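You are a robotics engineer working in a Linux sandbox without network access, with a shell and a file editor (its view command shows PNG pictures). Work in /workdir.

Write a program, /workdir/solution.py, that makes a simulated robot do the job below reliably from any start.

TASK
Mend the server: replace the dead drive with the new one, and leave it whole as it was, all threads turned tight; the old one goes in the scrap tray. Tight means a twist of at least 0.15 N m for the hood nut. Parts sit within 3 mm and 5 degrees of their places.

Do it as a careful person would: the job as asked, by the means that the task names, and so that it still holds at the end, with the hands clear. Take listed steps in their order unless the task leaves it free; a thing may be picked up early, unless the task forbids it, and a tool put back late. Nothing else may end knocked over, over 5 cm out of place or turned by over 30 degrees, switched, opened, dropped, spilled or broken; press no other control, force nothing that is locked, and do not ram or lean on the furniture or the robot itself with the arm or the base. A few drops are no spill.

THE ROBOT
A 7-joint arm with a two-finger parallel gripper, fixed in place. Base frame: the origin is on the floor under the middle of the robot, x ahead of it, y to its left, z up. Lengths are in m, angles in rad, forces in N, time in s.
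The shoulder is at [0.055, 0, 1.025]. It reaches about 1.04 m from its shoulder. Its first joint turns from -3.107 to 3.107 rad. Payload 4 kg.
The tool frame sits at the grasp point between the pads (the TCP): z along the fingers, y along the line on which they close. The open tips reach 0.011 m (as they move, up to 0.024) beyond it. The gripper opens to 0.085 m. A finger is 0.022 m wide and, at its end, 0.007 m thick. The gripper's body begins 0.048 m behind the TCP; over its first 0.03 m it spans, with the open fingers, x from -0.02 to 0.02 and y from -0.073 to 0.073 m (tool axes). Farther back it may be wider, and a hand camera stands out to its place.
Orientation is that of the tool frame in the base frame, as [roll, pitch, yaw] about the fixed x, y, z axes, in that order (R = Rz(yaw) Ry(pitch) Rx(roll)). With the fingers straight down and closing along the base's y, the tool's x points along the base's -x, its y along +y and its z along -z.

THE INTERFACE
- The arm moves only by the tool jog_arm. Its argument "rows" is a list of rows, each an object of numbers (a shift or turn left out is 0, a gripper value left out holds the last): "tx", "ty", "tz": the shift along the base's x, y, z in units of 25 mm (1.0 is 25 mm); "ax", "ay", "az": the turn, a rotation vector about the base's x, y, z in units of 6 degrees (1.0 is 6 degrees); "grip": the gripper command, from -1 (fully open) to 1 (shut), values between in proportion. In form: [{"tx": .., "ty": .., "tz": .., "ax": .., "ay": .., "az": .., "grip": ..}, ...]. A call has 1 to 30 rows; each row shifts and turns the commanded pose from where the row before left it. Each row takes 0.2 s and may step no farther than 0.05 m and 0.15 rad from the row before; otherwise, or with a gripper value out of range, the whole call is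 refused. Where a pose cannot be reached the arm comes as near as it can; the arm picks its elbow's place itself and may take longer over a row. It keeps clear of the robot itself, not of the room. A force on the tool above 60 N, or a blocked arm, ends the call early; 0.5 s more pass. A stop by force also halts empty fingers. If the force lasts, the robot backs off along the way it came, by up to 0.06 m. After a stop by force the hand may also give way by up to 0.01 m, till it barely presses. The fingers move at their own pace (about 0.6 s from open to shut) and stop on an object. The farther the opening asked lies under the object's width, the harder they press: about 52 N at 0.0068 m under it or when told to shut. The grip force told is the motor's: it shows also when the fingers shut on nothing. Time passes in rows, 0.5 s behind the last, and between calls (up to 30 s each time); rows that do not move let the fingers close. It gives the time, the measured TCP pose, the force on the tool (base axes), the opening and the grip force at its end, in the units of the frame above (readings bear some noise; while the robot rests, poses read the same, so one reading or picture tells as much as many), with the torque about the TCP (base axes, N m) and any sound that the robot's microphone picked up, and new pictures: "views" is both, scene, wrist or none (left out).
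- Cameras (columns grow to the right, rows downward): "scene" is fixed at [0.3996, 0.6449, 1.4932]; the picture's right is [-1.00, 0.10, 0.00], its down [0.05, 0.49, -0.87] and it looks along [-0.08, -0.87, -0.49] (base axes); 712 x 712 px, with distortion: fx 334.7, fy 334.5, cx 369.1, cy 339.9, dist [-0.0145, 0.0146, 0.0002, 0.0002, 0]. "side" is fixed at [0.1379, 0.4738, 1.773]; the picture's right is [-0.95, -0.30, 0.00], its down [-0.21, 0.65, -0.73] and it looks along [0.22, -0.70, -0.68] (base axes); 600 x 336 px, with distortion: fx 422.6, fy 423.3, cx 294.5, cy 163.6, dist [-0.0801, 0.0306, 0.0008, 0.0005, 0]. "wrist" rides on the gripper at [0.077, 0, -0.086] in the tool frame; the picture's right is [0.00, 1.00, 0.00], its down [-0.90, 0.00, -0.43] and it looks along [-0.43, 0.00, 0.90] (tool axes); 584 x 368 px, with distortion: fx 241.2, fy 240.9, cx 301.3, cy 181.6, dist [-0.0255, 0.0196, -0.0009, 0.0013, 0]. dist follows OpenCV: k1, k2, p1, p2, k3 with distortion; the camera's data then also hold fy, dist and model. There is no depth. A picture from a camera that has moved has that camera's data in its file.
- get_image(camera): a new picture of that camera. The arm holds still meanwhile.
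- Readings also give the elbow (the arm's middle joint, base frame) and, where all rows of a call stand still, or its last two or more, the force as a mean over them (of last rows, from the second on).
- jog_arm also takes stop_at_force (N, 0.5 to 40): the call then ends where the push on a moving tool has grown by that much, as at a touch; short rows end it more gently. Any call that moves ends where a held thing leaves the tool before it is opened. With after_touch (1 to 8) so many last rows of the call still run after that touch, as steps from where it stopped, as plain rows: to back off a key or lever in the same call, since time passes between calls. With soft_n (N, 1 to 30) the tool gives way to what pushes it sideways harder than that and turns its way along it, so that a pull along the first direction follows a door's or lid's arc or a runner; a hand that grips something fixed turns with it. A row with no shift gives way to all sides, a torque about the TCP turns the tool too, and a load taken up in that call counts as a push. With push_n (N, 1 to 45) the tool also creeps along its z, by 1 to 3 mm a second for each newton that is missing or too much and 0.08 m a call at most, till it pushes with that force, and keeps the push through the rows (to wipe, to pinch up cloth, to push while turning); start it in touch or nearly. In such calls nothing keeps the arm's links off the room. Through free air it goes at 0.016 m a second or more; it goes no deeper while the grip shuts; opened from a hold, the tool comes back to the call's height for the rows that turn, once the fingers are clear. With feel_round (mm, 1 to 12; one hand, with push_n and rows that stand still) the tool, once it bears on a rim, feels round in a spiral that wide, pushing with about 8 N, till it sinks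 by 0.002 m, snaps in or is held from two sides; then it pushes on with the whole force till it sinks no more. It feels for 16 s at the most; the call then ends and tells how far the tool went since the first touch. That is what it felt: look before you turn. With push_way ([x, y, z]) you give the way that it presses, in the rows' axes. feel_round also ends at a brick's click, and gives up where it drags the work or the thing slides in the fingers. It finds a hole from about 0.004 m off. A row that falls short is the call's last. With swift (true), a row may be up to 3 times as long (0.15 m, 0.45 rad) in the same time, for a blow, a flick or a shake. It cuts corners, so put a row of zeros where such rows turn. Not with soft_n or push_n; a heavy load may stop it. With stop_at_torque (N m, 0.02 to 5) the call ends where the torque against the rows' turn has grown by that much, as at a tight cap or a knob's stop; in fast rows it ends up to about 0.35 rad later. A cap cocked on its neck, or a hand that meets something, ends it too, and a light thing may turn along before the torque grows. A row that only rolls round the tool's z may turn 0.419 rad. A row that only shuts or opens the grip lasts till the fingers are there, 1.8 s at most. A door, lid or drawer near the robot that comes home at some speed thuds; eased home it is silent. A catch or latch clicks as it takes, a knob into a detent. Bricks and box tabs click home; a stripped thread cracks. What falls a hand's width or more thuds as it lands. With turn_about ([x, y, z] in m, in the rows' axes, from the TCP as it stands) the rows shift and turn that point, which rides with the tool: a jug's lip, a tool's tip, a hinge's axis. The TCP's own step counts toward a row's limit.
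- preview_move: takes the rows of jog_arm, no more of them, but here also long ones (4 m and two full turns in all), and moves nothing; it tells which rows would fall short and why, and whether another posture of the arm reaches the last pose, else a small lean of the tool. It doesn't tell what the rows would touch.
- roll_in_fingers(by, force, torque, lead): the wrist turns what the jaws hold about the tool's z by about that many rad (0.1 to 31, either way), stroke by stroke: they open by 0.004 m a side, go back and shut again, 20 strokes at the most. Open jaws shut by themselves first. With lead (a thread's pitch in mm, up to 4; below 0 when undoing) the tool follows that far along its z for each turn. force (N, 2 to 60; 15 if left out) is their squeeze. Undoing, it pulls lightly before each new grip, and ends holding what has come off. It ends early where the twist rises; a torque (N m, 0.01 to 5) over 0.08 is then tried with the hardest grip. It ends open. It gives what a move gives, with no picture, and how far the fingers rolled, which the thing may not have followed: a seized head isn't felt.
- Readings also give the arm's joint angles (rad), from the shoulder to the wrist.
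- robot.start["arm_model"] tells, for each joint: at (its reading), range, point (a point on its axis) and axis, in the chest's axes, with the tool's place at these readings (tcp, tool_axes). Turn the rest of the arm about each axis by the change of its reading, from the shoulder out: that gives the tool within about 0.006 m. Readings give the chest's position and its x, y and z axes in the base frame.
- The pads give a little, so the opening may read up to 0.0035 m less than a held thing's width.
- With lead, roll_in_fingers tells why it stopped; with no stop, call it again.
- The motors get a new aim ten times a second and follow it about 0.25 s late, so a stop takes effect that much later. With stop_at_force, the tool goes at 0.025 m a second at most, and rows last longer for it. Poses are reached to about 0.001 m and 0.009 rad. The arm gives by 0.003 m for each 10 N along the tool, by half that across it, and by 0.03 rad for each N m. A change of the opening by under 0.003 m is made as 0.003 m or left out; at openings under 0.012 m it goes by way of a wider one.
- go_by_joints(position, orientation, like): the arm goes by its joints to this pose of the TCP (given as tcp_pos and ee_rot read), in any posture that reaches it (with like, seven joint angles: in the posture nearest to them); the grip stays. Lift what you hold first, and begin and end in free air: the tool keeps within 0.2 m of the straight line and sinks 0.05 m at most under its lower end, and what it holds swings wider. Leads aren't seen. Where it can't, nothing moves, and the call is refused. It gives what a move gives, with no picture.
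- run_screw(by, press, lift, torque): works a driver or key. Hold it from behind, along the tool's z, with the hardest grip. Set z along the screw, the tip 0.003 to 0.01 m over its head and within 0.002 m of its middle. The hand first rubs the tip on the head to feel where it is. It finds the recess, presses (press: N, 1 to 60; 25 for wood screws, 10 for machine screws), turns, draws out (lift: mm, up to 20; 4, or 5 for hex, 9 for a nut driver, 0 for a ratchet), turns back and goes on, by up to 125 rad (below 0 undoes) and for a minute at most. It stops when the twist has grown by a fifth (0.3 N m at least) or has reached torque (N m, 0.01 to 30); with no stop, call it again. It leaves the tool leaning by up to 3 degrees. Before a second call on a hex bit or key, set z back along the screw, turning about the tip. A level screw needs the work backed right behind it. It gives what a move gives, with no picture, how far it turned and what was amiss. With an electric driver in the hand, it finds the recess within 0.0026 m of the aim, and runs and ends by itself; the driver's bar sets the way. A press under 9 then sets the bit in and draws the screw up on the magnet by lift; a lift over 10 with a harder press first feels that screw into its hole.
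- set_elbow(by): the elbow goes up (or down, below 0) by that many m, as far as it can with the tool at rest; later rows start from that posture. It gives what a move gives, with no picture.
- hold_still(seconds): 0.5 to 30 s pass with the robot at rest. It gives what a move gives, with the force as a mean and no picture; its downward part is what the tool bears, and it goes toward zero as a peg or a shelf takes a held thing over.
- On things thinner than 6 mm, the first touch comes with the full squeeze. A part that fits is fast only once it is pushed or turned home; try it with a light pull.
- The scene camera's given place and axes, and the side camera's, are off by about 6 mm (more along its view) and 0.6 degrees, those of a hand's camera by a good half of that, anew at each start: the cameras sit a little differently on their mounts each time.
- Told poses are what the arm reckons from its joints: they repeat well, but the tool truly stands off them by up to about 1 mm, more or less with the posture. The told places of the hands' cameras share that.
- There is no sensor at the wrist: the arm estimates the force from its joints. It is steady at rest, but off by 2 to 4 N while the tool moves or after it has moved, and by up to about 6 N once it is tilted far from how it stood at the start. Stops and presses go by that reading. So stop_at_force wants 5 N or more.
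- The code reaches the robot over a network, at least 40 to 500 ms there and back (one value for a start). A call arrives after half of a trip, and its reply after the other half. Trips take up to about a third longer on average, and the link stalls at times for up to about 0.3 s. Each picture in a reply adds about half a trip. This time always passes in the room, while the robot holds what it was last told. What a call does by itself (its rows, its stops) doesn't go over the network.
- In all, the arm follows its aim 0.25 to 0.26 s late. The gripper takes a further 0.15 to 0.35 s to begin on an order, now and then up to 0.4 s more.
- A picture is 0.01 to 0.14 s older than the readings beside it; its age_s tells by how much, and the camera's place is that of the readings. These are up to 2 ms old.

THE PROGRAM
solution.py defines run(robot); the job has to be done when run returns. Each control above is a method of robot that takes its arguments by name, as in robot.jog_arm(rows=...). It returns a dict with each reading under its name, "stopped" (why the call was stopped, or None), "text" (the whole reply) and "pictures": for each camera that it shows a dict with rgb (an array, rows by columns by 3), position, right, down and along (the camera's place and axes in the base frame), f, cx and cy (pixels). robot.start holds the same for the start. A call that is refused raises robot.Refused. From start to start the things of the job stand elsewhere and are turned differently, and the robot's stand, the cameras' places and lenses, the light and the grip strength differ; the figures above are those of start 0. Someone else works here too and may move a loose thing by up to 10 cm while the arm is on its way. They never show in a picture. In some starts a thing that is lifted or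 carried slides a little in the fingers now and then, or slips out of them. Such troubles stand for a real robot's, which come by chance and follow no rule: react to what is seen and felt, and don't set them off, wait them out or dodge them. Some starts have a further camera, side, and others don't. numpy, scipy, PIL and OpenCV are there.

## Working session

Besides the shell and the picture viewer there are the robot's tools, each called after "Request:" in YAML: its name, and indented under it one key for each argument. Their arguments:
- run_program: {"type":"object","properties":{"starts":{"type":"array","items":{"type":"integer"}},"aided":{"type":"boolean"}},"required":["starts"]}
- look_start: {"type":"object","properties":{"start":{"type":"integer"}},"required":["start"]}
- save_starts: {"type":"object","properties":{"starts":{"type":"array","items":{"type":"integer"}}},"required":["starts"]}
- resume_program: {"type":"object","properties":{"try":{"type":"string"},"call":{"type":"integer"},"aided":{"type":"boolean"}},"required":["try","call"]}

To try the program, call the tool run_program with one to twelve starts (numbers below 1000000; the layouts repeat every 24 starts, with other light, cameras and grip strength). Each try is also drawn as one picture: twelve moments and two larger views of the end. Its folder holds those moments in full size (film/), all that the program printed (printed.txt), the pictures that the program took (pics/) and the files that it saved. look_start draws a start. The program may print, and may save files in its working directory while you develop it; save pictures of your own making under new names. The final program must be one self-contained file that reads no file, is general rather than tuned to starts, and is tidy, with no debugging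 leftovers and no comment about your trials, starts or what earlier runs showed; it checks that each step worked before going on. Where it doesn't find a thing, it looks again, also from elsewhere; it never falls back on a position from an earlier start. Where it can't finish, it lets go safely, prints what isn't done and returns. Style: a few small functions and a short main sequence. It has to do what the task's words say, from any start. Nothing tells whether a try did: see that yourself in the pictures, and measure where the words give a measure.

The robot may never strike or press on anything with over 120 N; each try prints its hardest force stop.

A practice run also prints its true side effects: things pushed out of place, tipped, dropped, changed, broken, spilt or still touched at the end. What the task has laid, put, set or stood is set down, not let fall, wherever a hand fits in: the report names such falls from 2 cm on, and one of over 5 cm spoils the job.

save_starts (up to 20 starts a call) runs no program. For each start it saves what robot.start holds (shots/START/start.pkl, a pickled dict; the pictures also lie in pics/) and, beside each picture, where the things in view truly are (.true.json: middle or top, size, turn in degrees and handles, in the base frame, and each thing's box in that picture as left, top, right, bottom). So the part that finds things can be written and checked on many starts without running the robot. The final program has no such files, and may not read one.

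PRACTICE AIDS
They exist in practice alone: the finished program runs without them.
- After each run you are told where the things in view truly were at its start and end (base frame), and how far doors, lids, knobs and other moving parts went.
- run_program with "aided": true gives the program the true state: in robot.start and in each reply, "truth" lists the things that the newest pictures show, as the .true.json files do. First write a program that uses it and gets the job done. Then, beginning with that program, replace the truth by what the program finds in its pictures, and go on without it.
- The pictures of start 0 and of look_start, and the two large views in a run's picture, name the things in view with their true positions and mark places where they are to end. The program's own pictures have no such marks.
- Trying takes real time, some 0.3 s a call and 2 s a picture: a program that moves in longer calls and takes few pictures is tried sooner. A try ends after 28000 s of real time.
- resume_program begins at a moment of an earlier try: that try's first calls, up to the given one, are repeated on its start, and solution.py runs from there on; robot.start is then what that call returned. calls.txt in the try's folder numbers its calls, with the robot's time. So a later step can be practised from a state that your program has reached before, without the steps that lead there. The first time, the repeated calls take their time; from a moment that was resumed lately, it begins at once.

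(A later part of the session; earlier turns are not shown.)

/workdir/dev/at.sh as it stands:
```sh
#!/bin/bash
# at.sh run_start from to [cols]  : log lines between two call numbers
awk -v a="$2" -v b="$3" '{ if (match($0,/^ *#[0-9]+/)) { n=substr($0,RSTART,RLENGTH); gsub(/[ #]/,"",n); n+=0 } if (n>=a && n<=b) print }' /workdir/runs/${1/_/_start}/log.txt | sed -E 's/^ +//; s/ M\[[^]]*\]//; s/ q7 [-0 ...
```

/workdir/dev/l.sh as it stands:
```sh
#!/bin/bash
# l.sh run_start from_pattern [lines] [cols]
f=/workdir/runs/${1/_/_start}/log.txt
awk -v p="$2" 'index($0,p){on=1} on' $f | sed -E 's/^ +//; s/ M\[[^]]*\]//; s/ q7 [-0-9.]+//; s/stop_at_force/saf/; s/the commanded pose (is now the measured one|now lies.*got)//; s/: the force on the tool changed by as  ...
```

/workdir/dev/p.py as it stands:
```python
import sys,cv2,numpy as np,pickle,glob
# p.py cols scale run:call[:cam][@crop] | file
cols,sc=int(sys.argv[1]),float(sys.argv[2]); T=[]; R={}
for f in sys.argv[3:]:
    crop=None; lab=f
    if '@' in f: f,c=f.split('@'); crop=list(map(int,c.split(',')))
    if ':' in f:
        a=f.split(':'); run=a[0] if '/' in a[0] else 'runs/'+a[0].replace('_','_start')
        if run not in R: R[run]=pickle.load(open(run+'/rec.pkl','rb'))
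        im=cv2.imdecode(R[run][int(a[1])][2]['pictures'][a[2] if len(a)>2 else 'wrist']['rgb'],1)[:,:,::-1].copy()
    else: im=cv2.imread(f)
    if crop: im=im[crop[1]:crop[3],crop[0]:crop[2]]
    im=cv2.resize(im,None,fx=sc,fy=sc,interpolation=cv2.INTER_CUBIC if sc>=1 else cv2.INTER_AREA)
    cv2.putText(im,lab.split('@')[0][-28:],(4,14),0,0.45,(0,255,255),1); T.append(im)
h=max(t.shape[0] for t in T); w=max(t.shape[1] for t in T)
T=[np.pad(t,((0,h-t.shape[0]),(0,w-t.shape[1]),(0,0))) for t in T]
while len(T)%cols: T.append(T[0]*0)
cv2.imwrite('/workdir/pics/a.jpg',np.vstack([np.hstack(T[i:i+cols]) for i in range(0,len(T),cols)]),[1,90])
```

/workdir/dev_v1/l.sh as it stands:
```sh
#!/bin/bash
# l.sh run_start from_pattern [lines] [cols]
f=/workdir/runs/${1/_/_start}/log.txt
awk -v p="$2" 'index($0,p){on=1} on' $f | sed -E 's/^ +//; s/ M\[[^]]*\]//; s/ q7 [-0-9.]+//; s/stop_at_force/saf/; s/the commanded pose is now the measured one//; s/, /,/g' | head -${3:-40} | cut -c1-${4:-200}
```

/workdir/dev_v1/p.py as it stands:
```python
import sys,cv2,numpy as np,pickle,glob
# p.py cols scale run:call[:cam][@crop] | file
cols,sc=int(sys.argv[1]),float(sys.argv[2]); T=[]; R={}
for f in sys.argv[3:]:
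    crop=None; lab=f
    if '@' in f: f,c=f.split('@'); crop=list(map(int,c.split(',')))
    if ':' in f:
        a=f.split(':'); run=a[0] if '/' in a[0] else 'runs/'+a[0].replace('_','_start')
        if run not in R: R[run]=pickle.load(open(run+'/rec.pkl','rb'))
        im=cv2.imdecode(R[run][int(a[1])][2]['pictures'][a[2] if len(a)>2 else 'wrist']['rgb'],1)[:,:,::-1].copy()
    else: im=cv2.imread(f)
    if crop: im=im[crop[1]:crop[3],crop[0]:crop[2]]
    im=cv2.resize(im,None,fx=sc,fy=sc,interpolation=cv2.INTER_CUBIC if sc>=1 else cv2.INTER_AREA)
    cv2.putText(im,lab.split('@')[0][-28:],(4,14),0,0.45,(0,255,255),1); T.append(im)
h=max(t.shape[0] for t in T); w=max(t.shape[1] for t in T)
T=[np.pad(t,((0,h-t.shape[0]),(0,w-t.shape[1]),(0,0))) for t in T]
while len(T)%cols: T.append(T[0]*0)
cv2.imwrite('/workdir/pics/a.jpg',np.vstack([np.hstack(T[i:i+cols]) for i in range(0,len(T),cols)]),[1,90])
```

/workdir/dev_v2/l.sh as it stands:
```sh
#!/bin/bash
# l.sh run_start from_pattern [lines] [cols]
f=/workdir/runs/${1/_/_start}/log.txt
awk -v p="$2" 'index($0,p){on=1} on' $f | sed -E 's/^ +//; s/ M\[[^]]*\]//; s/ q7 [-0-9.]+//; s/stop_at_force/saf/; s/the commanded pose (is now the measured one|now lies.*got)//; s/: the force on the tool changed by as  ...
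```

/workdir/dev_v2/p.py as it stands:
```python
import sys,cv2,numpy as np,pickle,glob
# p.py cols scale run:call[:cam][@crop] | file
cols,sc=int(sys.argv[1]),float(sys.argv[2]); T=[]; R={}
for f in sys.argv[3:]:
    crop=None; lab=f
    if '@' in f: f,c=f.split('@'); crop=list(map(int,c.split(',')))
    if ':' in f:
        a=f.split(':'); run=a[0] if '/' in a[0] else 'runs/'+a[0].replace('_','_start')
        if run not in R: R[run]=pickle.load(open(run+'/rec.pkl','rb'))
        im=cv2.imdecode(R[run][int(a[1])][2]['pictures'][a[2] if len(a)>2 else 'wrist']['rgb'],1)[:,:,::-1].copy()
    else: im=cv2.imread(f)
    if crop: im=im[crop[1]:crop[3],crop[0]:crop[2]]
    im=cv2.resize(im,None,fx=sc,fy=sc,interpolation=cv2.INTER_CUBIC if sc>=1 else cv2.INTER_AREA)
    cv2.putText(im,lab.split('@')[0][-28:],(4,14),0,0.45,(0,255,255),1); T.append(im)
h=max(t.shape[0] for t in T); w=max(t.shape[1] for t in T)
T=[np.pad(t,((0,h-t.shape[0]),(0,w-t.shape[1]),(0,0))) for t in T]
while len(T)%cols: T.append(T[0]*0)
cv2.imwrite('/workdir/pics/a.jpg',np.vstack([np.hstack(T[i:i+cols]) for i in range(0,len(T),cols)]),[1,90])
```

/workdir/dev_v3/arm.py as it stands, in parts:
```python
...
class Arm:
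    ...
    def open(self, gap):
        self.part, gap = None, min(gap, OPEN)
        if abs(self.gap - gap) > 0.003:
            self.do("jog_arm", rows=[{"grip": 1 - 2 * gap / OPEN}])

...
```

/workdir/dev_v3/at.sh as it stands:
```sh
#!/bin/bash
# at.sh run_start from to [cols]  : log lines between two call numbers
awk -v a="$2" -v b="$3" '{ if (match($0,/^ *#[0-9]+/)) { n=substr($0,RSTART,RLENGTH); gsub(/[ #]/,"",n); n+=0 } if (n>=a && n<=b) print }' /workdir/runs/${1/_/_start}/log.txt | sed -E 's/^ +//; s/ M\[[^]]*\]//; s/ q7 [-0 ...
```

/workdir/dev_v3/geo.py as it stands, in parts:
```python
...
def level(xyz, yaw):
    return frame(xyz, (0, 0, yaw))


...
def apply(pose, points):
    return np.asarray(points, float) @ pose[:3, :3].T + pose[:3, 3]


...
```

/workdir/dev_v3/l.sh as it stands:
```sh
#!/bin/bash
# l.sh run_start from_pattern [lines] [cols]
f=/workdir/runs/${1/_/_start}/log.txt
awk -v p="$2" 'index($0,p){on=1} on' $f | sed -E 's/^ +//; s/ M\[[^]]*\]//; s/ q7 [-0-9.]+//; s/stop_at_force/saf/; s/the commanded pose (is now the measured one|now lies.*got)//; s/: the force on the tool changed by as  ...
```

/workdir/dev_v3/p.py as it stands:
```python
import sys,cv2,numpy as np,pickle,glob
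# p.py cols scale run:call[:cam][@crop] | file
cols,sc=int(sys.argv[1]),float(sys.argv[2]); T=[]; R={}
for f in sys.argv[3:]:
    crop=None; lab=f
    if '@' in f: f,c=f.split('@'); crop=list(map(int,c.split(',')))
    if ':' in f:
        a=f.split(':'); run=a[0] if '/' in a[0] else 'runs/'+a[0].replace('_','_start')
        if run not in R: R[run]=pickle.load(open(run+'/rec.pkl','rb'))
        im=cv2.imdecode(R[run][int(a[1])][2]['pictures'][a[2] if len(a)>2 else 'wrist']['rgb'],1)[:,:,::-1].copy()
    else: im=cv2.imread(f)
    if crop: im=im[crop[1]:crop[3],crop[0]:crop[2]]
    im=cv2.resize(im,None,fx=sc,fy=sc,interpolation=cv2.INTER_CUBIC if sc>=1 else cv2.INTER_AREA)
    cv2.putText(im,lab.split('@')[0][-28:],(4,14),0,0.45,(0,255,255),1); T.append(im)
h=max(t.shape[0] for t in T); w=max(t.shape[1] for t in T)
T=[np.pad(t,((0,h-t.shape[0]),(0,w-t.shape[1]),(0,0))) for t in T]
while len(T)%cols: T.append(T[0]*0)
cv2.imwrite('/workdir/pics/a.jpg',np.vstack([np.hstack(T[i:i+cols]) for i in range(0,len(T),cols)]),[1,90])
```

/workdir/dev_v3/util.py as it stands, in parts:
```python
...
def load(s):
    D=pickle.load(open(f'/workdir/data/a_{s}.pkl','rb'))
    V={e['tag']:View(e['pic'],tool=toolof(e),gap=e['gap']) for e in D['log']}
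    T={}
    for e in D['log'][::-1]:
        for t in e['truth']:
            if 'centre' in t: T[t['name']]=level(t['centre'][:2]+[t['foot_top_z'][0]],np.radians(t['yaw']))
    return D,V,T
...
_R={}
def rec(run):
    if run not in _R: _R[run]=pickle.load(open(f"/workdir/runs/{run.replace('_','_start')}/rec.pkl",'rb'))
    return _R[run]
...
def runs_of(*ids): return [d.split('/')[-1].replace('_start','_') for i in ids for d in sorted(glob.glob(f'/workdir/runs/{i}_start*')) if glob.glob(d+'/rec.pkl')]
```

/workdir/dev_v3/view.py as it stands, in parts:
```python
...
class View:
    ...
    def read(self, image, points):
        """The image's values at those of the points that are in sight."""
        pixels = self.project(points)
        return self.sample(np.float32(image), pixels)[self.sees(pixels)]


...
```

Request:
run_program:
  starts: [48,50,52,54,56,57,58,59,61,65,66,67]
  aided: true

```text
start 48: the program ran to its end; ended at 864 s after 299 calls; force stops 0; side effects: array dead was dropped, not set down; picture: runs/022_start48/film.png
truly, at the start (base frame, m): server case middle [0.441, -0.473, 0.811], turned -144.0 degrees; server hood middle [0.441, -0.473, 0.856], turned -144.0 degrees; new drive middle [0.247, -0.601, 0.801], turned -135.0 degrees; hood nut middle [0.493, -0.435, 0.878], turned -144.0 degrees; hood nut middle [0.389, -0.51, 0.878], turned -144.0 degrees; scrap tray top [0.573, -0.29, 0.744], turned -135.0 degrees; spare drive tray middle [0.247, -0.601, 0.752], turned -135.0 degrees
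truly, at the end (base frame, m): server case middle [0.441, -0.473, 0.811], turned -144.0 degrees; server hood middle [0.339, -0.365, 0.774], turned -144.0 degrees; server drive middle [0.47, -0.451, 0.81], turned -144.0 degrees; server drive middle [0.451, -0.465, 0.81], turned -144.0 degrees; server drive middle [0.412, -0.494, 0.81], turned -144.0 degrees; new drive middle [0.257, -0.609, 0.802], turned -137.0 degrees; hood nut middle [0.48, -0.346, 0.746], turned 155.0 degrees; hood nut middle [0.32, -0.494, 0.746], turned -45.0 degrees; dead drive middle [0.73, -0.236, 0.747], turned -54.0 degrees; scrap tray top [0.573, -0.288, 0.744], turned -135.0 degrees; spare drive tray middle [0.257, -0.609, 0.752], turned -137.0 degrees; server leaflet middle [0.556, -0.704, 0.873], turned -120.0 degrees
INJECT ('nut', 1) at 0.138
#85 park: the nut slipped out of the fingers
hood nut [0.463, -0.345, 0.904] -40.0 0 in server frame [-0.091 -0.091  0.164] # 96
INJECT ('nut', 2) at 0.079
#136 park: the nut slipped out of the fingers
hood nut [0.32, -0.494, 0.746] -45.0 0 in server frame [ 0.111 -0.054  0.006] # 147
INJECT ('dead drive', 1) at 0.217
#222 find: the dead drive slipped out of the fingers
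dead drive [0.431, -0.48, 0.957] -144.0 0 in server frame [ 0.013 -0.     0.217] # 233
INJECT ('new drive', 1) at 0.051
#276 find: the new drive slipped out of the fingers
new drive [0.247, -0.601, 0.837] -135.0 0 in server frame [ 0.234 -0.01   0.097] # 287

start 50: the program ran to its end; ended at 923 s after 306 calls; force stops 0; side effects: array dead was dropped, not set down; picture: runs/022_start50/film.png
truly, at the start (base frame, m): server case middle [0.459, -0.485, 0.811], turned -136.0 degrees; server hood middle [0.459, -0.485, 0.856], turned -136.0 degrees; new drive middle [0.247, -0.601, 0.801], turned -135.0 degrees; hood nut middle [0.505, -0.44, 0.878], turned -136.0 degrees; hood nut middle [0.414, -0.53, 0.878], turned -136.0 degrees; scrap tray top [0.573, -0.29, 0.744], turned -135.0 degrees; scrap tray middle [0.573, -0.29, 0.757], turned -135.0 degrees
truly, at the end (base frame, m): server case middle [0.459, -0.485, 0.811], turned -136.0 degrees; server hood middle [0.336, -0.31, 0.774], turned -136.0 degrees; server drive middle [0.485, -0.46, 0.81], turned -136.0 degrees; server drive middle [0.468, -0.477, 0.81], turned -136.0 degrees; server drive middle [0.434, -0.511, 0.81], turned -136.0 degrees; new drive middle [0.248, -0.604, 0.802], turned -134.0 degrees; hood nut middle [0.464, -0.321, 0.746], turned -60.0 degrees; hood nut middle [0.348, -0.516, 0.746], turned -42.0 degrees; scrap tray top [0.576, -0.287, 0.744], turned -135.0 degrees; spare drive tray middle [0.248, -0.605, 0.752], turned -134.0 degrees; server leaflet middle [0.541, -0.686, 0.873], turned -137.0 degrees
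INJECT ('nut', 1) at 0.137
#85 park: the nut slipped out of the fingers
hood nut [0.464, -0.321, 0.746] -60.0 0 in server frame [-0.118 -0.113  0.006] # 96
INJECT ('nut', 2) at 0.076
#136 park: the nut slipped out of the fingers
hood nut [0.348, -0.516, 0.746] -42.0 0 in server frame [ 0.101 -0.055  0.006] # 147
INJECT ('dead drive', 1) at 0.314
#232 find: the dead drive slipped out of the fingers
dead drive [0.589, -0.279, 0.78] -44.0 90 in server frame [-0.237 -0.057  0.04 ] # 243
INJECT ('new drive', 1) at 0.107
#283 find: the new drive slipped out of the fingers
new drive [0.247, -0.6, 0.835] -135.0 0 in server frame [ 0.231 -0.065  0.095] # 294

start 52: the program ran to its end; ended at 883 s after 334 calls; force stops 0; side effects: array dead was dropped, not set down; picture: runs/022_start52/film.png
truly, at the start (base frame, m): server case middle [0.2, -0.618, 0.811], turned -168.0 degrees; server hood middle [0.2, -0.618, 0.856], turned -168.0 degrees; new drive middle [-0.05, -0.55, 0.801], turned 180.0 degrees; hood nut middle [0.262, -0.605, 0.878], turned -168.0 degrees; hood nut middle [0.137, -0.632, 0.878], turned -168.0 degrees; scrap tray top [0.4, -0.56, 0.744], turned 180.0 degrees
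truly, at the end (base frame, m): server case middle [0.2, -0.618, 0.811], turned -168.0 degrees; server hood middle [0.099, -0.513, 0.774], turned -167.0 degrees; server drive middle [0.235, -0.611, 0.81], turned -168.0 degrees; server drive middle [0.211, -0.616, 0.81], turned -168.0 degrees; server drive middle [0.165, -0.626, 0.81], turned -168.0 degrees; new drive middle [-0.091, -0.589, 0.763], turned 20.0 degrees; hood nut middle [0.274, -0.529, 0.746], turned 116.0 degrees; hood nut middle [0.117, -0.657, 0.751], turned -52.0 degrees; dead drive middle [0.152, -0.73, 0.747], turned 13.0 degrees; scrap tray top [0.4, -0.56, 0.744], turned -180.0 degrees; spare drive tray middle [-0.05, -0.549, 0.752], turned 180.0 degrees
INJECT ('nut', 1) at 0.130
#87 park: the nut slipped out of the fingers
hood nut [0.286, -0.516, 0.906] -71.0 0 in server frame [-0.105 -0.082  0.166] # 98
INJECT ('nut', 2) at 0.040
#138 park: the nut slipped out of the fingers
hood nut [0.137, -0.632, 0.904] -4.0 0 in server frame [0.064 0.001 0.164] # 149
#178 lift: the hood slipped out of the fingers
INJECT ('dead drive', 1) at 0.173
#258 find: the dead drive slipped out of the fingers
dead drive [0.187, -0.621, 0.957] -168.0 0 in server frame [0.014 0.    0.217] # 269
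INJECT ('new drive', 1) at 0.222
#311 find: the new drive slipped out of the fingers
new drive [-0.051, -0.549, 0.835] 180.0 0 in server frame [ 0.231 -0.119  0.095] # 322

start 54: the program ran to its end; ended at 874 s after 273 calls; force stops 0; side effects: array dead was dropped, not set down; picture: runs/022_start54/film.png
truly, at the start (base frame, m): server case middle [0.328, -0.495, 0.811], turned -135.0 degrees; server hood middle [0.328, -0.495, 0.856], turned -135.0 degrees; new drive middle [0.194, -0.658, 0.801], turned -135.0 degrees; hood nut middle [0.373, -0.45, 0.878], turned -135.0 degrees; hood nut middle [0.283, -0.541, 0.878], turned -135.0 degrees; scrap tray top [0.518, -0.345, 0.744], turned -135.0 degrees; spare drive tray middle [0.194, -0.658, 0.752], turned -135.0 degrees
truly, at the end (base frame, m): 
INJECT ('nut', 1) at 0.124
#85 park: the nut slipped out of the fingers
hood nut [0.361, -0.396, 0.906] -28.0 1 in server frame [-0.094 -0.046  0.166] # 96
INJECT ('nut', 2) at 0.094
#137 park: the nut slipped out of the fingers
not in view hood nut
INJECT ('dead drive', 1) at 0.305
#215 find: the dead drive slipped out of the fingers
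not in view dead drive
INJECT ('new drive', 1) at 0.172
#259 find: the new drive slipped out of the fingers
not in view new drive

start 56: the program ran to its end; ended at 794 s after 272 calls; force stops 0; side effects: array thumb nut0 on the floor; array dead was dropped, not set down; picture: runs/022_start56/film.png
truly, at the start (base frame, m): server case middle [0.246, -0.562, 0.811], turned 164.0 degrees; server hood middle [0.246, -0.562, 0.856], turned 164.0 degrees; new drive middle [0.0, -0.5, 0.801], turned 180.0 degrees; hood nut middle [0.307, -0.579, 0.878], turned 164.0 degrees; hood nut middle [0.184, -0.545, 0.878], turned 164.0 degrees; scrap tray top [0.45, -0.51, 0.744], turned 180.0 degrees; scrap tray middle [0.45, -0.51, 0.757], turned 180.0 degrees
truly, at the end (base frame, m): 
INJECT ('nut', 1) at 0.176
#87 park: the nut slipped out of the fingers
hood nut [0.355, -0.491, 0.906] 128.0 0 in server frame [-0.086 -0.098  0.166] # 98
INJECT ('nut', 2) at 0.095
#139 park: the nut slipped out of the fingers
not in view hood nut
INJECT ('dead drive', 1) at 0.222
#216 find: the dead drive slipped out of the fingers
not in view dead drive
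INJECT ('new drive', 1) at 0.102
#258 find: the new drive slipped out of the fingers
not in view new drive

start 57: the program ran to its end; ended at 848 s after 302 calls; force stops 0; side effects: array dead was dropped, not set down; picture: runs/022_start57/film.png
truly, at the start (base frame, m): server case middle [0.273, -0.537, 0.811], turned -180.0 degrees; server hood middle [0.273, -0.537, 0.856], turned -180.0 degrees; new drive middle [0.05, -0.45, 0.801], turned 180.0 degrees; hood nut middle [0.337, -0.537, 0.878], turned -180.0 degrees; hood nut middle [0.209, -0.537, 0.878], turned -180.0 degrees; scrap tray top [0.5, -0.46, 0.744], turned 180.0 degrees; spare drive tray middle [0.05, -0.45, 0.752], turned 180.0 degrees; server leaflet middle [0.308, -0.731, 0.873], turned 173.0 degrees
truly, at the end (base frame, m): server case middle [0.273, -0.537, 0.811], turned -180.0 degrees; server hood middle [0.27, -0.365, 0.774], turned -180.0 degrees; server drive middle [0.309, -0.537, 0.81], turned -180.0 degrees; server drive middle [0.285, -0.537, 0.81], turned -180.0 degrees; server drive middle [0.237, -0.537, 0.81], turned -180.0 degrees; new drive middle [0.05, -0.449, 0.802], turned -179.0 degrees; hood nut middle [0.402, -0.39, 0.746], turned 82.0 degrees; hood nut middle [0.171, -0.453, 0.746], turned 112.0 degrees; dead drive middle [0.261, -0.531, 0.86], turned -180.0 degrees; scrap tray top [0.5, -0.46, 0.744], turned 180.0 degrees; spare drive tray middle [0.05, -0.449, 0.752], turned -179.0 degrees
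INJECT ('nut', 1) at 0.172
#86 park: the nut slipped out of the fingers
hood nut [0.402, -0.39, 0.746] 82.0 0 in server frame [-0.13  -0.147  0.006] # 97
INJECT ('nut', 2) at 0.102
#137 park: the nut slipped out of the fingers
hood nut [0.171, -0.453, 0.746] 112.0 0 in server frame [ 0.101 -0.085  0.006] # 148
INJECT ('dead drive', 1) at 0.130
#222 lift: the dead drive slipped out of the fingers
dead drive [0.261, -0.537, 0.84] -180.0 0 in server frame [ 0.012 -0.     0.1  ] # 233
INJECT ('new drive', 1) at 0.097
#279 find: the new drive slipped out of the fingers
new drive [0.05, -0.45, 0.836] 180.0 0 in server frame [ 0.222 -0.089  0.096] # 290

start 58: the program ran to its end; ended at 849 s after 315 calls; force stops 0; side effects: array dead was dropped, not set down; picture: runs/022_start58/film.png
truly, at the start (base frame, m): server case middle [0.151, -0.58, 0.811], turned 174.0 degrees; server hood middle [0.151, -0.58, 0.856], turned 174.0 degrees; new drive middle [-0.008, -0.504, 0.801], turned -179.0 degrees; hood nut middle [0.215, -0.586, 0.878], turned 174.0 degrees; hood nut middle [0.088, -0.574, 0.878], turned 174.0 degrees; scrap tray top [0.442, -0.51, 0.744], turned -179.0 degrees; scrap tray middle [0.442, -0.51, 0.757], turned -179.0 degrees
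truly, at the end (base frame, m): server case middle [0.151, -0.58, 0.811], turned 174.0 degrees; server hood middle [0.123, -0.363, 0.774], turned 178.0 degrees; server drive middle [0.187, -0.584, 0.81], turned 174.0 degrees; server drive middle [0.163, -0.581, 0.81], turned 174.0 degrees; server drive middle [0.115, -0.577, 0.81], turned 174.0 degrees; new drive middle [-0.008, -0.505, 0.802], turned -179.0 degrees; hood nut middle [0.465, -0.409, 0.751], turned 175.0 degrees; hood nut middle [0.006, -0.396, 0.746], turned 122.0 degrees; dead drive middle [0.192, -0.37, 0.825], turned 176.0 degrees; scrap tray top [0.442, -0.51, 0.744], turned -179.0 degrees; spare drive tray middle [-0.008, -0.505, 0.752], turned -179.0 degrees; server leaflet middle [0.156, -0.784, 0.873], turned 173.0 degrees
INJECT ('nut', 1) at 0.166
#94 park: the nut slipped out of the fingers
hood nut [0.29, -0.476, 0.904] 24.0 0 in server frame [-0.128 -0.116  0.164] # 105
INJECT ('nut', 2) at 0.075
#145 park: the nut slipped out of the fingers
hood nut [0.088, -0.574, 0.904] -173.0 0 in server frame [0.064 0.001 0.164] # 156
INJECT ('dead drive', 1) at 0.215
#241 find: the dead drive slipped out of the fingers
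dead drive [0.139, -0.579, 0.957] 174.0 0 in server frame [0.012 0.001 0.217] # 252
INJECT ('new drive', 1) at 0.046
#292 find: the new drive slipped out of the fingers
new drive [-0.008, -0.504, 0.836] -179.0 0 in server frame [ 0.166 -0.06   0.096] # 303

start 59: the program ran to its end; ended at 826 s after 311 calls; force stops 0; side effects: array dead was dropped, not set down; picture: runs/022_start59/film.png
truly, at the start (base frame, m): server case middle [0.114, -0.592, 0.811], turned 178.0 degrees; server hood middle [0.114, -0.592, 0.856], turned 178.0 degrees; new drive middle [-0.046, -0.554, 0.801], turned -179.0 degrees; hood nut middle [0.178, -0.594, 0.878], turned 178.0 degrees; hood nut middle [0.05, -0.589, 0.878], turned 178.0 degrees; scrap tray top [0.404, -0.559, 0.744], turned -179.0 degrees; scrap tray middle [0.404, -0.559, 0.757], turned -179.0 degrees
truly, at the end (base frame, m): server case middle [0.114, -0.592, 0.811], turned 178.0 degrees; server hood middle [0.005, -0.409, 0.774], turned 178.0 degrees; server drive middle [0.15, -0.593, 0.81], turned 178.0 degrees; server drive middle [0.126, -0.592, 0.81], turned 178.0 degrees; server drive middle [0.078, -0.591, 0.81], turned 178.0 degrees; new drive middle [-0.082, -0.591, 0.763], turned 2.0 degrees; hood nut middle [0.235, -0.508, 0.746], turned 91.0 degrees; hood nut middle [-0.073, -0.384, 0.796], turned -36.0 degrees; dead drive middle [0.244, -0.689, 0.747], turned -117.0 degrees; scrap tray top [0.404, -0.559, 0.744], turned -179.0 degrees; spare drive tray middle [-0.044, -0.552, 0.752], turned -178.0 degrees; server leaflet middle [0.143, -0.853, 0.873], turned 167.0 degrees
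INJECT ('nut', 1) at 0.116
#86 park: the nut slipped out of the fingers
hood nut [0.235, -0.508, 0.746] 91.0 0 in server frame [-0.118 -0.089  0.006] # 97
INJECT ('nut', 2) at 0.037
#137 park: the nut slipped out of the fingers
hood nut [0.036, -0.567, 0.878] -36.0 0 in server frame [ 0.079 -0.023  0.138] # 149
INJECT ('dead drive', 1) at 0.284
#237 find: the dead drive slipped out of the fingers
dead drive [0.244, -0.689, 0.747] -117.0 90 in server frame [-0.134  0.092  0.007] # 248
INJECT ('new drive', 1) at 0.188
#288 find: the new drive slipped out of the fingers
new drive [-0.046, -0.554, 0.836] -179.0 0 in server frame [ 0.161 -0.033  0.096] # 299

start 61: the program ran to its end; ended at 913 s after 299 calls; force stops 0; side effects: array dead was dropped, not set down; picture: runs/022_start61/film.png
truly, at the start (base frame, m): server case middle [0.09, -0.632, 0.811], turned -168.0 degrees; server hood middle [0.09, -0.632, 0.856], turned -168.0 degrees; new drive middle [-0.15, -0.55, 0.801], turned 180.0 degrees; hood nut middle [0.153, -0.619, 0.878], turned -168.0 degrees; hood nut middle [0.028, -0.646, 0.878], turned -168.0 degrees; scrap tray top [0.3, -0.56, 0.744], turned 180.0 degrees; spare drive tray middle [-0.15, -0.55, 0.752], turned 180.0 degrees
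truly, at the end (base frame, m): server case middle [0.09, -0.633, 0.811], turned -168.0 degrees; server hood middle [0.037, -0.465, 0.774], turned -167.0 degrees; server drive middle [0.125, -0.625, 0.81], turned -168.0 degrees; server drive middle [0.102, -0.63, 0.81], turned -168.0 degrees; server drive middle [0.055, -0.64, 0.81], turned -168.0 degrees; new drive middle [0.068, -0.535, 0.78], turned -77.0 degrees; hood nut middle [0.168, -0.535, 0.746], turned 178.0 degrees; hood nut middle [-0.023, -0.585, 0.746], turned 0.0 degrees; dead drive middle [0.305, -0.518, 0.767], turned -90.0 degrees; scrap tray top [0.3, -0.56, 0.744], turned 180.0 degrees; spare drive tray middle [-0.15, -0.55, 0.752], turned 180.0 degrees; scrap tray middle [0.3, -0.56, 0.757], turned 180.0 degrees; server leaflet middle [0.107, -0.853, 0.873], turned -174.0 degrees
INJECT ('nut', 1) at 0.123
#86 park: the nut slipped out of the fingers
hood nut [0.17, -0.524, 0.904] -88.0 0 in server frame [-0.102 -0.089  0.164] # 97
INJECT ('nut', 2) at 0.048
#137 park: the nut slipped out of the fingers
hood nut [0.028, -0.646, 0.906] -15.0 0 in server frame [ 0.063 -0.     0.166] # 148
INJECT ('dead drive', 1) at 0.300
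#224 find: the dead drive slipped out of the fingers
dead drive [0.305, -0.518, 0.767] -90.0 90 in server frame [-0.235 -0.065  0.027] # 235
INJECT ('new drive', 1) at 0.346
#276 find: the new drive slipped out of the fingers
new drive [0.068, -0.535, 0.78] -77.0 53 in server frame [ 0.   -0.1   0.04] # 287

start 65: the program ran to its end; ended at 881 s after 307 calls; force stops 0; side effects: array dead was dropped, not set down; picture: runs/022_start65/film.png
truly, at the start (base frame, m): server case middle [0.214, -0.568, 0.811], turned 153.0 degrees; server hood middle [0.214, -0.568, 0.856], turned 153.0 degrees; new drive middle [0.0, -0.5, 0.801], turned 180.0 degrees; hood nut middle [0.271, -0.596, 0.878], turned 153.0 degrees; hood nut middle [0.157, -0.539, 0.878], turned 153.0 degrees; scrap tray top [0.45, -0.51, 0.744], turned 180.0 degrees; spare drive tray middle [0.0, -0.5, 0.752], turned 180.0 degrees
truly, at the end (base frame, m): server case middle [0.214, -0.568, 0.811], turned 153.0 degrees; server hood middle [0.135, -0.384, 0.774], turned 154.0 degrees; server drive middle [0.246, -0.584, 0.81], turned 153.0 degrees; server drive middle [0.224, -0.573, 0.81], turned 153.0 degrees; server drive middle [0.182, -0.551, 0.81], turned 153.0 degrees; new drive middle [-0.067, -0.429, 0.754], turned -22.0 degrees; hood nut middle [0.311, -0.544, 0.746], turned 151.0 degrees; hood nut middle [0.137, -0.498, 0.746], turned 138.0 degrees; dead drive middle [0.494, -0.418, 0.776], turned 91.0 degrees; scrap tray top [0.45, -0.51, 0.744], turned 180.0 degrees; spare drive tray middle [0.001, -0.5, 0.752], turned 180.0 degrees
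INJECT ('nut', 1) at 0.076
#85 park: the nut slipped out of the fingers
hood nut [0.311, -0.544, 0.746] 151.0 0 in server frame [-0.075 -0.064  0.005] # 96
INJECT ('nut', 2) at 0.056
#136 park: the nut slipped out of the fingers
hood nut [0.137, -0.498, 0.746] 138.0 0 in server frame [ 0.101 -0.028  0.005] # 148
#232 unplug: the dead drive slipped out of the fingers
dead drive [0.203, -0.562, 0.81] 153.0 0 in server frame [0.013 0.    0.069] # 243
INJECT ('new drive', 1) at 0.049
#285 find: the new drive slipped out of the fingers
new drive [0.0, -0.499, 0.835] -180.0 0 in server frame [0.222 0.036 0.094] # 296

start 66: the program ran to its end; ended at 817 s after 301 calls; force stops 0; side effects: array dead was dropped, not set down; picture: runs/022_start66/film.png
truly, at the start (base frame, m): server case middle [0.201, -0.573, 0.811], turned 162.0 degrees; server hood middle [0.201, -0.573, 0.856], turned 162.0 degrees; new drive middle [0.0, -0.5, 0.801], turned 180.0 degrees; hood nut middle [0.262, -0.593, 0.878], turned 162.0 degrees; hood nut middle [0.14, -0.554, 0.878], turned 162.0 degrees; scrap tray top [0.45, -0.51, 0.744], turned 180.0 degrees; spare drive tray middle [0.0, -0.5, 0.752], turned 180.0 degrees
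truly, at the end (base frame, m): server case middle [0.201, -0.573, 0.811], turned 162.0 degrees; server hood middle [0.206, -0.417, 0.774], turned 163.0 degrees; server drive middle [0.236, -0.584, 0.81], turned 162.0 degrees; server drive middle [0.213, -0.577, 0.81], turned 162.0 degrees; server drive middle [0.167, -0.562, 0.81], turned 162.0 degrees; new drive middle [0.001, -0.505, 0.802], turned -179.0 degrees; hood nut middle [0.333, -0.449, 0.746], turned 84.0 degrees; hood nut middle [0.14, -0.391, 0.796], turned -174.0 degrees; dead drive middle [0.194, -0.492, 0.776], turned 69.0 degrees; scrap tray top [0.45, -0.51, 0.744], turned 180.0 degrees; spare drive tray middle [0.001, -0.505, 0.752], turned -179.0 degrees
INJECT ('nut', 1) at 0.171
#86 park: the nut slipped out of the fingers
hood nut [0.333, -0.449, 0.746] 84.0 0 in server frame [-0.087 -0.159  0.006] # 97
INJECT ('nut', 2) at 0.027
#137 park: the nut slipped out of the fingers
hood nut [0.135, -0.544, 0.881] -174.0 29 in server frame [ 0.072 -0.008  0.141] # 149
INJECT ('dead drive', 1) at 0.180
#225 find: the dead drive slipped out of the fingers
dead drive [0.19, -0.57, 0.958] 162.0 0 in server frame [0.012 0.    0.218] # 236
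INJECT ('new drive', 1) at 0.093
#278 find: the new drive slipped out of the fingers
new drive [-0.001, -0.499, 0.836] 180.0 0 in server frame [ 0.215 -0.009  0.096] # 289

start 67: the program ran to its end; ended at 808 s after 307 calls; force stops 0; side effects: array dead was dropped, not set down; picture: runs/022_start67/film.png
truly, at the start (base frame, m): server case middle [0.233, -0.558, 0.811], turned -178.0 degrees; server hood middle [0.233, -0.558, 0.856], turned -178.0 degrees; new drive middle [0.0, -0.5, 0.801], turned 180.0 degrees; hood nut middle [0.297, -0.555, 0.878], turned -178.0 degrees; hood nut middle [0.169, -0.56, 0.878], turned -178.0 degrees; scrap tray top [0.45, -0.51, 0.744], turned 180.0 degrees; spare drive tray middle [0.0, -0.5, 0.752], turned 180.0 degrees
truly, at the end (base frame, m): server case middle [0.233, -0.558, 0.811], turned -178.0 degrees; server hood middle [0.13, -0.355, 0.774], turned -178.0 degrees; server drive middle [0.269, -0.556, 0.81], turned -178.0 degrees; server drive middle [0.245, -0.557, 0.81], turned -178.0 degrees; server drive middle [0.197, -0.559, 0.81], turned -178.0 degrees; new drive middle [-0.09, -0.45, 0.754], turned 1.0 degrees; hood nut middle [0.332, -0.478, 0.746], turned 124.0 degrees; hood nut middle [0.124, -0.5, 0.746], turned 129.0 degrees; dead drive middle [0.221, -0.558, 0.811], turned -178.0 degrees; scrap tray top [0.45, -0.51, 0.744], turned 180.0 degrees; spare drive tray middle [0.004, -0.509, 0.752], turned -179.0 degrees; server leaflet middle [0.138, -0.784, 0.873], turned 180.0 degrees
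INJECT ('nut', 1) at 0.096
#85 park: the nut slipped out of the fingers
hood nut [0.332, -0.478, 0.746] 124.0 0 in server frame [-0.102 -0.077  0.006] # 96
INJECT ('nut', 2) at 0.080
#136 park: the nut slipped out of the fingers
hood nut [0.124, -0.5, 0.746] 129.0 0 in server frame [ 0.106 -0.062  0.006] # 147
INJECT ('dead drive', 1) at 0.140
#233 lift: the dead drive slipped out of the fingers
dead drive [0.221, -0.558, 0.841] -178.0 0 in server frame [ 0.012 -0.001  0.101] # 244
INJECT ('new drive', 1) at 0.081
#284 find: the new drive slipped out of the fingers
new drive [0.0, -0.5, 0.836] 180.0 0 in server frame [ 0.23  -0.067  0.096] # 295
```

```bash
cd /workdir; cat > dev/drops.py <<'E'
exec(open('/workdir/dev/util.py').read())
out={}
for run in runs_of(sys.argv[1]):
    R=rec(run); S=None; line=[]
    for n,(name,k,r) in enumerate(R):
        for t in r.get('truth') or []:
            if t['name']=='server case' and 'centre' in t: S=level((*t['centre'][:2],0.74),np.radians(t['yaw']+180))
        if 'left the tool' in (r.get('stopped') or ''):
            imgs=[m for m in range(n,min(n+22,len(R))) if R[m][0]=='get_image']
            g=R[n-1][2].get('finger_gap') or R[n-2][2].get('finger_gap') or R[n-3][2].get('finger_gap')
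            want=['hood nut'] if 0.018<g<0.03 else ['server hood'] if g<0.018 else ['dead drive','new drive']
            C=[t for m in imgs[:3] for t in R[m][2]['truth'] if 'centre' in t and t['name'] in want]
            p=np.array(r['tcp_pos'])
            C.sort(key=lambda t:np.linalg.norm(np.array(t['centre'][:2])-p[:2]))
            if len(want)==2:
                nd=sum(1 for l in line if 'drive' in l); C=[t for t in C if t['name']==want[min(nd,1)]]
            t=C[0] if C else None
            line.append(f"#{n} {want[0] if not t else t['name']} "+(f"{np.round(apply(np.linalg.inv(S),t['centre'])*1000).astype(int).tolist()} t{t['tilt']} d{np.linalg.norm(np.array(t['centre'][:2])-p[:2])*100:.0f}" if t else 'none'))
    print(run,' | '.join(line)); _R.pop(run)
E
python3 dev/drops.py 022; dev/at.sh 022_65 228 236 260; dev/at.sh 022_54 137 146 200
```

```text
022_48 #85 hood nut [106, 80, 6] t180 d5 | #136 hood nut [-111, 53, 6] t0 d0 | #222 dead drive [373, 22, 7] t90 d30 | #276 new drive [-229, -2, 62] t0 d1
022_50 #85 hood nut [118, 114, 6] t0 d1 | #136 hood nut [-101, 55, 6] t0 d0 | #232 dead drive [237, 58, 40] t90 d8 | #283 new drive [-234, 61, 62] t0 d0
022_52 #87 hood nut [91, 72, 6] t0 d5 | #138 hood nut [-89, -21, 11] t90 d3 | #178 server hood [-1, -1, 116] t0 d0 | #258 dead drive [-70, -100, 7] t90 d14 | #311 new drive [-279, 89, 23] t100 d12
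022_54 #85 hood nut none | #137 hood nut none | #215 dead drive none | #259 dead drive none
022_56 #87 hood nut none | #139 hood nut none | #216 dead drive none | #258 dead drive none
022_57 #86 hood nut [129, 147, 6] t0 d0 | #137 hood nut [-102, 84, 6] t0 d1 | #222 dead drive [-12, 6, 120] t6 d1 | #279 new drive [-223, 88, 62] t0 d0
022_58 #94 hood nut [298, 198, 11] t90 d19 | #145 hood nut [-163, 168, 6] t0 d13 | #241 dead drive [19, 213, 85] t90 d20 | #292 new drive [-166, 58, 62] t0 d0
022_59 #86 hood nut [118, 88, 6] t0 d0 | #137 hood nut [-79, 22, 138] t0 d0 | #237 dead drive [133, -92, 7] t90 d12 | #288 new drive [-196, -6, 23] t100 d9
022_61 #86 hood nut [96, 79, 6] t0 d3 | #137 hood nut [-101, 69, 6] t0 d5 | #224 dead drive [234, 67, 27] t90 d9 | #276 new drive [-1, 100, 40] t53 d6
022_65 #85 hood nut [76, 65, 6] t0 d1 | #136 hood nut [-100, 27, 6] t0 d1 | #232 dead drive [181, 261, 36] t90 d32 | #285 new drive [-313, -4, 14] t90 d10
022_66 #86 hood nut [87, 159, 6] t0 d1 | #137 hood nut [-72, 7, 141] t29 d1 | #225 dead drive [-32, 75, 36] t90 d8 | #278 new drive [-211, 3, 62] t0 d1
022_67 #85 hood nut [102, 76, 6] t0 d1 | #136 hood nut [-107, 62, 6] t0 d0 | #233 dead drive [-12, 0, 71] t0 d0 | #284 new drive [-319, 119, 14] t97 d10
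#228 t763 x1  p[0.204,-0.5627,0.9055] F[-0.4,-0.2,1.0] gap 0.0853 gf 0.0 
< line_up <0.2148,-0.5678,0.7407 y153.6 t0.000>
#229 t767 x20 saf=8 p[0.2036,-0.5621,0.8461] F[2.4,2.6,0.4] gap 0.0853 gf 0.0 
#230 t769 grip=1.00  p[0.2036,-0.5625,0.8465] F[2.1,2.6,2.6] gap 0.0719 gf 44.5 
#231 t771 hold_still seconds=0.5 p[0.2036,-0.5625,0.8465] F[2.2,2.5,2.7] gap 0.0719 gf 44.9 
< take <0.2148,-0.5678,0.7407 y153.6 t0.000>
> unplug
#232 t777 x30  p[0.2048,-0.5628,0.877] F[2.0,3.1,3.7] gap 0.036 gf 45.2 heard: pop | stopped in row 28: the held thing left the tool; 
TRUTH dead drive [0.203,-0.562,0.811] y153.0 t0
! unplug the dead drive slipped out of the fingers
#234 t782 x16  p[0.1858,-0.4636,1.1671] F[0.9,-0.2,-1.9] gap 0.036 gf 44.2 
TRUTH dead drive [0.191,-0.486,1.104] y106.0 t22
#235 t785 grip=-1.00  p[0.1858,-0.4635,1.1677] F[0.8,-0.4,-0.3] gap 0.0853 gf 0.1 heard: thud
TRUTH dead drive [0.494,-0.418,0.776] y91.0 t90
#236 get_image 
#137 t651 x30  p[0.2338,-0.4722,0.9264] F[-1.6,-2.0,1.0] gap 0.0 gf 29.3 the held thing left the tool
! park the nut slipped out of the fingers
#139 t656 x17  p[0.2886,-0.4223,1.1694] F[-0.3,-2.2,0.1] gap 0.0 gf 30.1 
#140 t658 grip=-1.00  p[0.2886,-0.4222,1.1698] F[-0.1,-2.0,0.2] gap 0.0851 gf 0.1 
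#141 get_image 
#143 t661 x10  p[0.4755,-0.2403,1.1699] F[0.1,-1.6,0.5] gap 0.0851 gf 0.1 
#144 get_image 
#146 t666 x19  p[0.0337,-0.4794,1.1701] F[-0.3,-1.5,0.5] gap 0.0851 gf 0.1 
```

```bash
cd /workdir; python3 - <<'E'
import pickle
R=pickle.load(open('/workdir/runs/022_start54/rec.pkl','rb'))
print([(n,len(x[2].get('truth') or [])) for n,x in enumerate(R) if x[0]=='get_image'][:40])
print(R[141][2].keys(), R[141][2]['text'][:300])
E
rm -f pics/a.jpg; python3 dev/p.py 3 0.8 022_54:141 022_54:263 022_56:262 022_52:315 022_59:292 022_61:280 022_65:289 022_67:288 022_58:296 022_66:282 022_50:287 022_57:283
```

```text
[(4, 7), (7, 6), (10, 6), (13, 7), (16, 6), (28, 9), (31, 9), (34, 9), (37, 9), (40, 9), (43, 9), (46, 9), (49, 9), (52, 9), (55, 9), (58, 6), (61, 7), (64, 6), (68, 9), (70, 9), (89, 0), (92, 0), (95, 0), (98, 0), (101, 0), (104, 0), (107, 0), (110, 0), (113, 0), (116, 0), (120, 0), (122, 0), (141, 0), (144, 0), (147, 0), (150, 0), (153, 0), (156, 0), (159, 0), (163, 0)]
dict_keys(['stopped', 'text', 'taken', 'truth', 'pictures']) taken
```

View /workdir/pics/a.jpg

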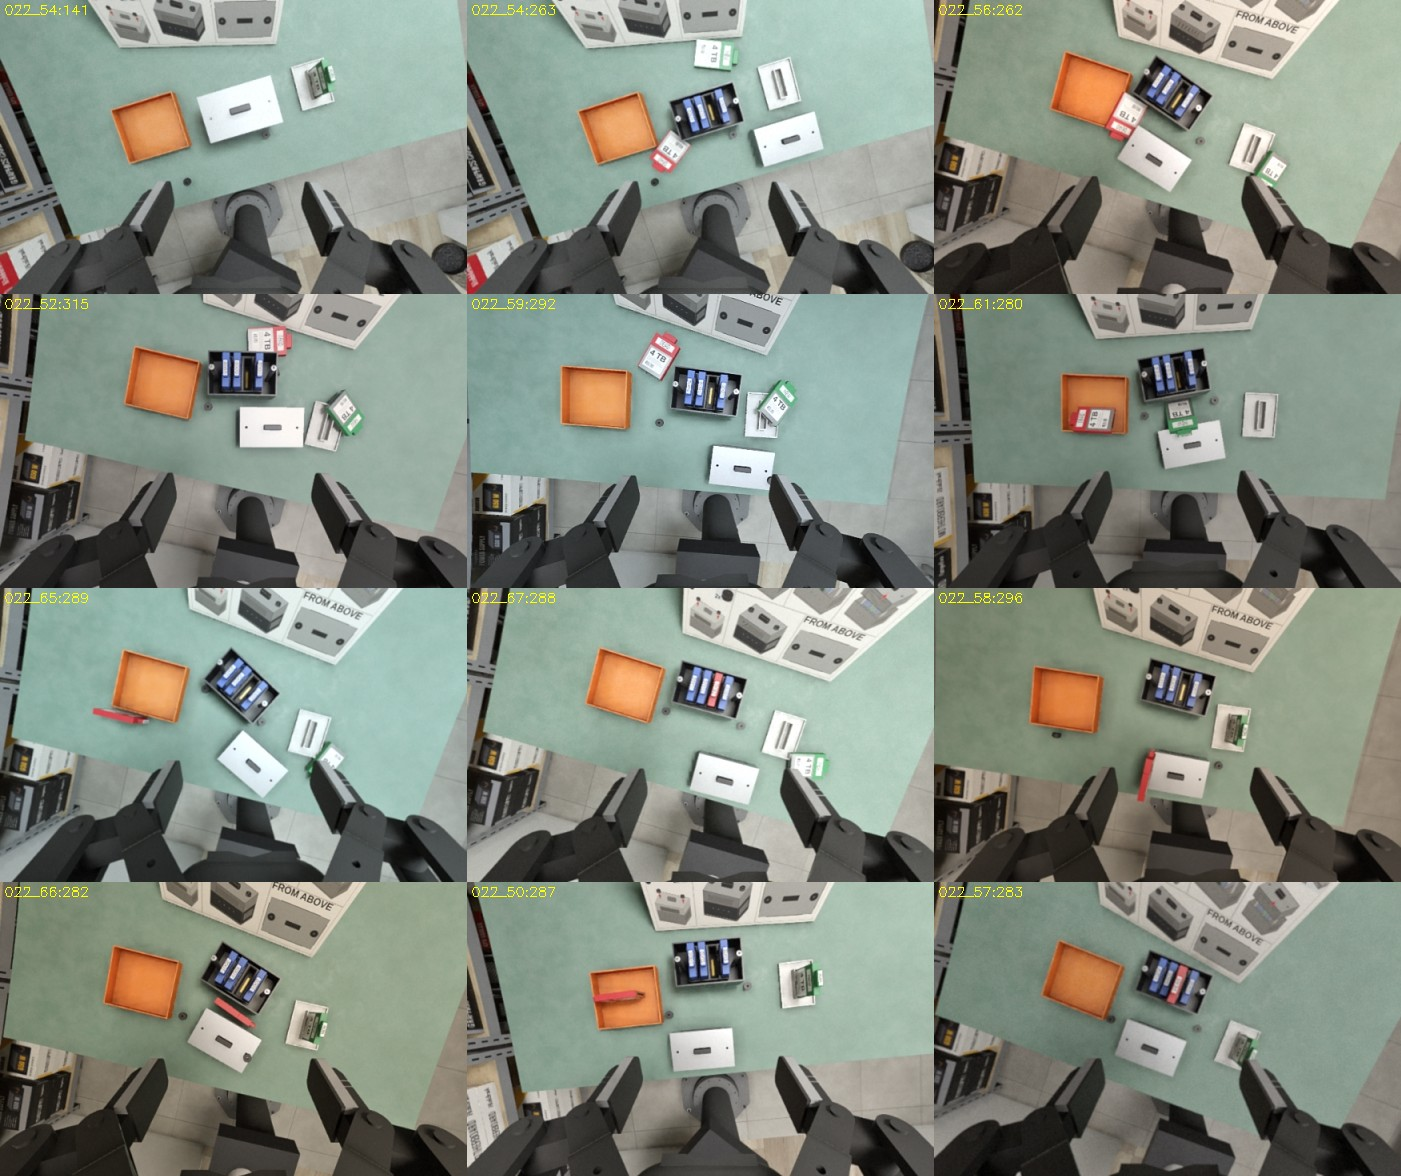

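```bash
cd /workdir; dev/l.sh 021_38 "> take_new_drive" 75 150 | grep -v "^#.*jog_arm" | tail -42
```

```text
fit (<0.6311,0.5560,0.7464 y0.5 t0.000>,1.0000) 
< line_up <0.6311,0.5560,0.7464 y0.5 t0.000>
TRUTH new drive [0.631,0.556,0.802] y0.0 t0
#312 t1057 hold_still seconds=0.5 p[0.6307,0.5555,0.8398] F[1.1,-2.6,0.1] gap 0.072 gf 33.5 
< take <0.6311,0.5560,0.7464 y0.5 t0.000>
> lift 0.0400
TRUTH new drive [0.631,0.556,0.836] y0.0 t0
< take_new_drive False
> park <0.6315,0.5564,0.7804 y0.5 t0.000>
> free_spot <0.6315,0.5564,0.7804 y0.5 t0.000> [(8,3)] 0.0450
< free_spot <0.2900,0.4050,0.7408 y0.5 t0.000>
TRUTH new drive [0.631,0.556,0.835] y0.0 t0
TRUTH new drive [0.308,0.418,0.957] y0.0 t0
TRUTH new drive [0.289,0.405,0.957] y0.0 t0
#317 get_image camera=wrist 
TRUTH new drive [0.29,0.405,0.957] y0.0 t0
> free_spot <0.6315,0.5564,0.7804 y0.5 t0.000> [(8,3)] 0.0450
< free_spot <0.3200,0.3950,0.7408 y0.5 t0.000>
TRUTH new drive [0.29,0.405,0.956] y0.0 t0
TRUTH new drive [0.32,0.394,0.956] y0.0 t0
#321 get_image camera=wrist 
> free_spot <0.6315,0.5564,0.7804 y0.5 t0.000> [(8,3)] 0.0450
< free_spot <0.1650,0.4050,0.7408 y0.5 t0.000>
TRUTH new drive [0.165,0.404,0.957] y0.0 t0
TRUTH new drive [0.165,0.405,0.957] y0.0 t0
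#325 get_image camera=wrist 
> free_spot <0.6315,0.5564,0.7804 y0.5 t0.000> [(8,3)] 0.0450
< free_spot <0.0500,0.4150,0.7408 y0.5 t0.000>
TRUTH new drive [0.049,0.415,0.956] y0.0 t0
TRUTH new drive [0.05,0.415,0.956] y0.0 t0
#329 get_image camera=wrist 
> check_load
#330 get_image camera=wrist 
best (<0.0554,0.4147,0.9963 y0.2 t0.277>,0.8636)
TRUTH new drive [0.051,0.415,0.954] y0.0 t10
TRUTH new drive [0.051,0.415,0.812] y0.0 t10
> lower <0.0500,0.4150,0.7408 y0.5 t0.000> 0.0200
TRUTH new drive [0.051,0.414,0.798] y0.0 t10
TRUTH new drive [0.05,0.414,0.798] y0.0 t10
< lower 0.0036
> let_go
TRUTH new drive [-0.005,0.414,0.747] y-180.0 t90
```

```bash
cd /workdir; rm -f pics/a.jpg; grep -n "get_image" runs/021_start38/log.txt | awk -F'#' '{print $2}' | awk '$1>280 && $1<318 {printf "%s ",$1}'; python3 dev/p.py 3 0.8 021_38:317 021_38:325 021_38:330 022_58:111 022_52:155 022_66:155 022_52:327 022_66:242 022_65:249
```

```text
286 289 292 295 298 301 304 308 317 Traceback (most recent call last):
  File "/workdir/dev/p.py", line 10, in <module>
    im=cv2.imdecode(R[run][int(a[1])][2]['pictures'][a[2] if len(a)>2 else 'wrist']['rgb'],1)[:,:,::-1].copy()
                    ~~~~~~~~~~~~~~~~~~~~~~~~~~~~~~~~^^^^^^^^^^^^^^^^^^^^^^^^^^^^^^^
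KeyError: 'wrist'
```

View /workdir/pics/a.jpg

```text
The path /workdir/pics/a.jpg does not exist. Please provide a valid path.
```

```bash
cd /workdir; python3 - <<'E'
s=open('dev/p.py').read()
s=s.replace("        im=cv2.imdecode(R[run][int(a[1])]","        a[1]=next(i for i in range(int(a[1]),len(R[run])) if R[run][i][2]['pictures']); lab=f'{a[0]}:{a[1]}'\n        im=cv2.imdecode(R[run][int(a[1])]")
open('dev/p.py','w').write(s)
E
python3 dev/p.py 3 0.8 021_38:317 021_38:325 021_38:330 022_58:108 022_52:152 022_66:152 022_52:324 022_66:239 022_65:246
```

```text
(no output)
```

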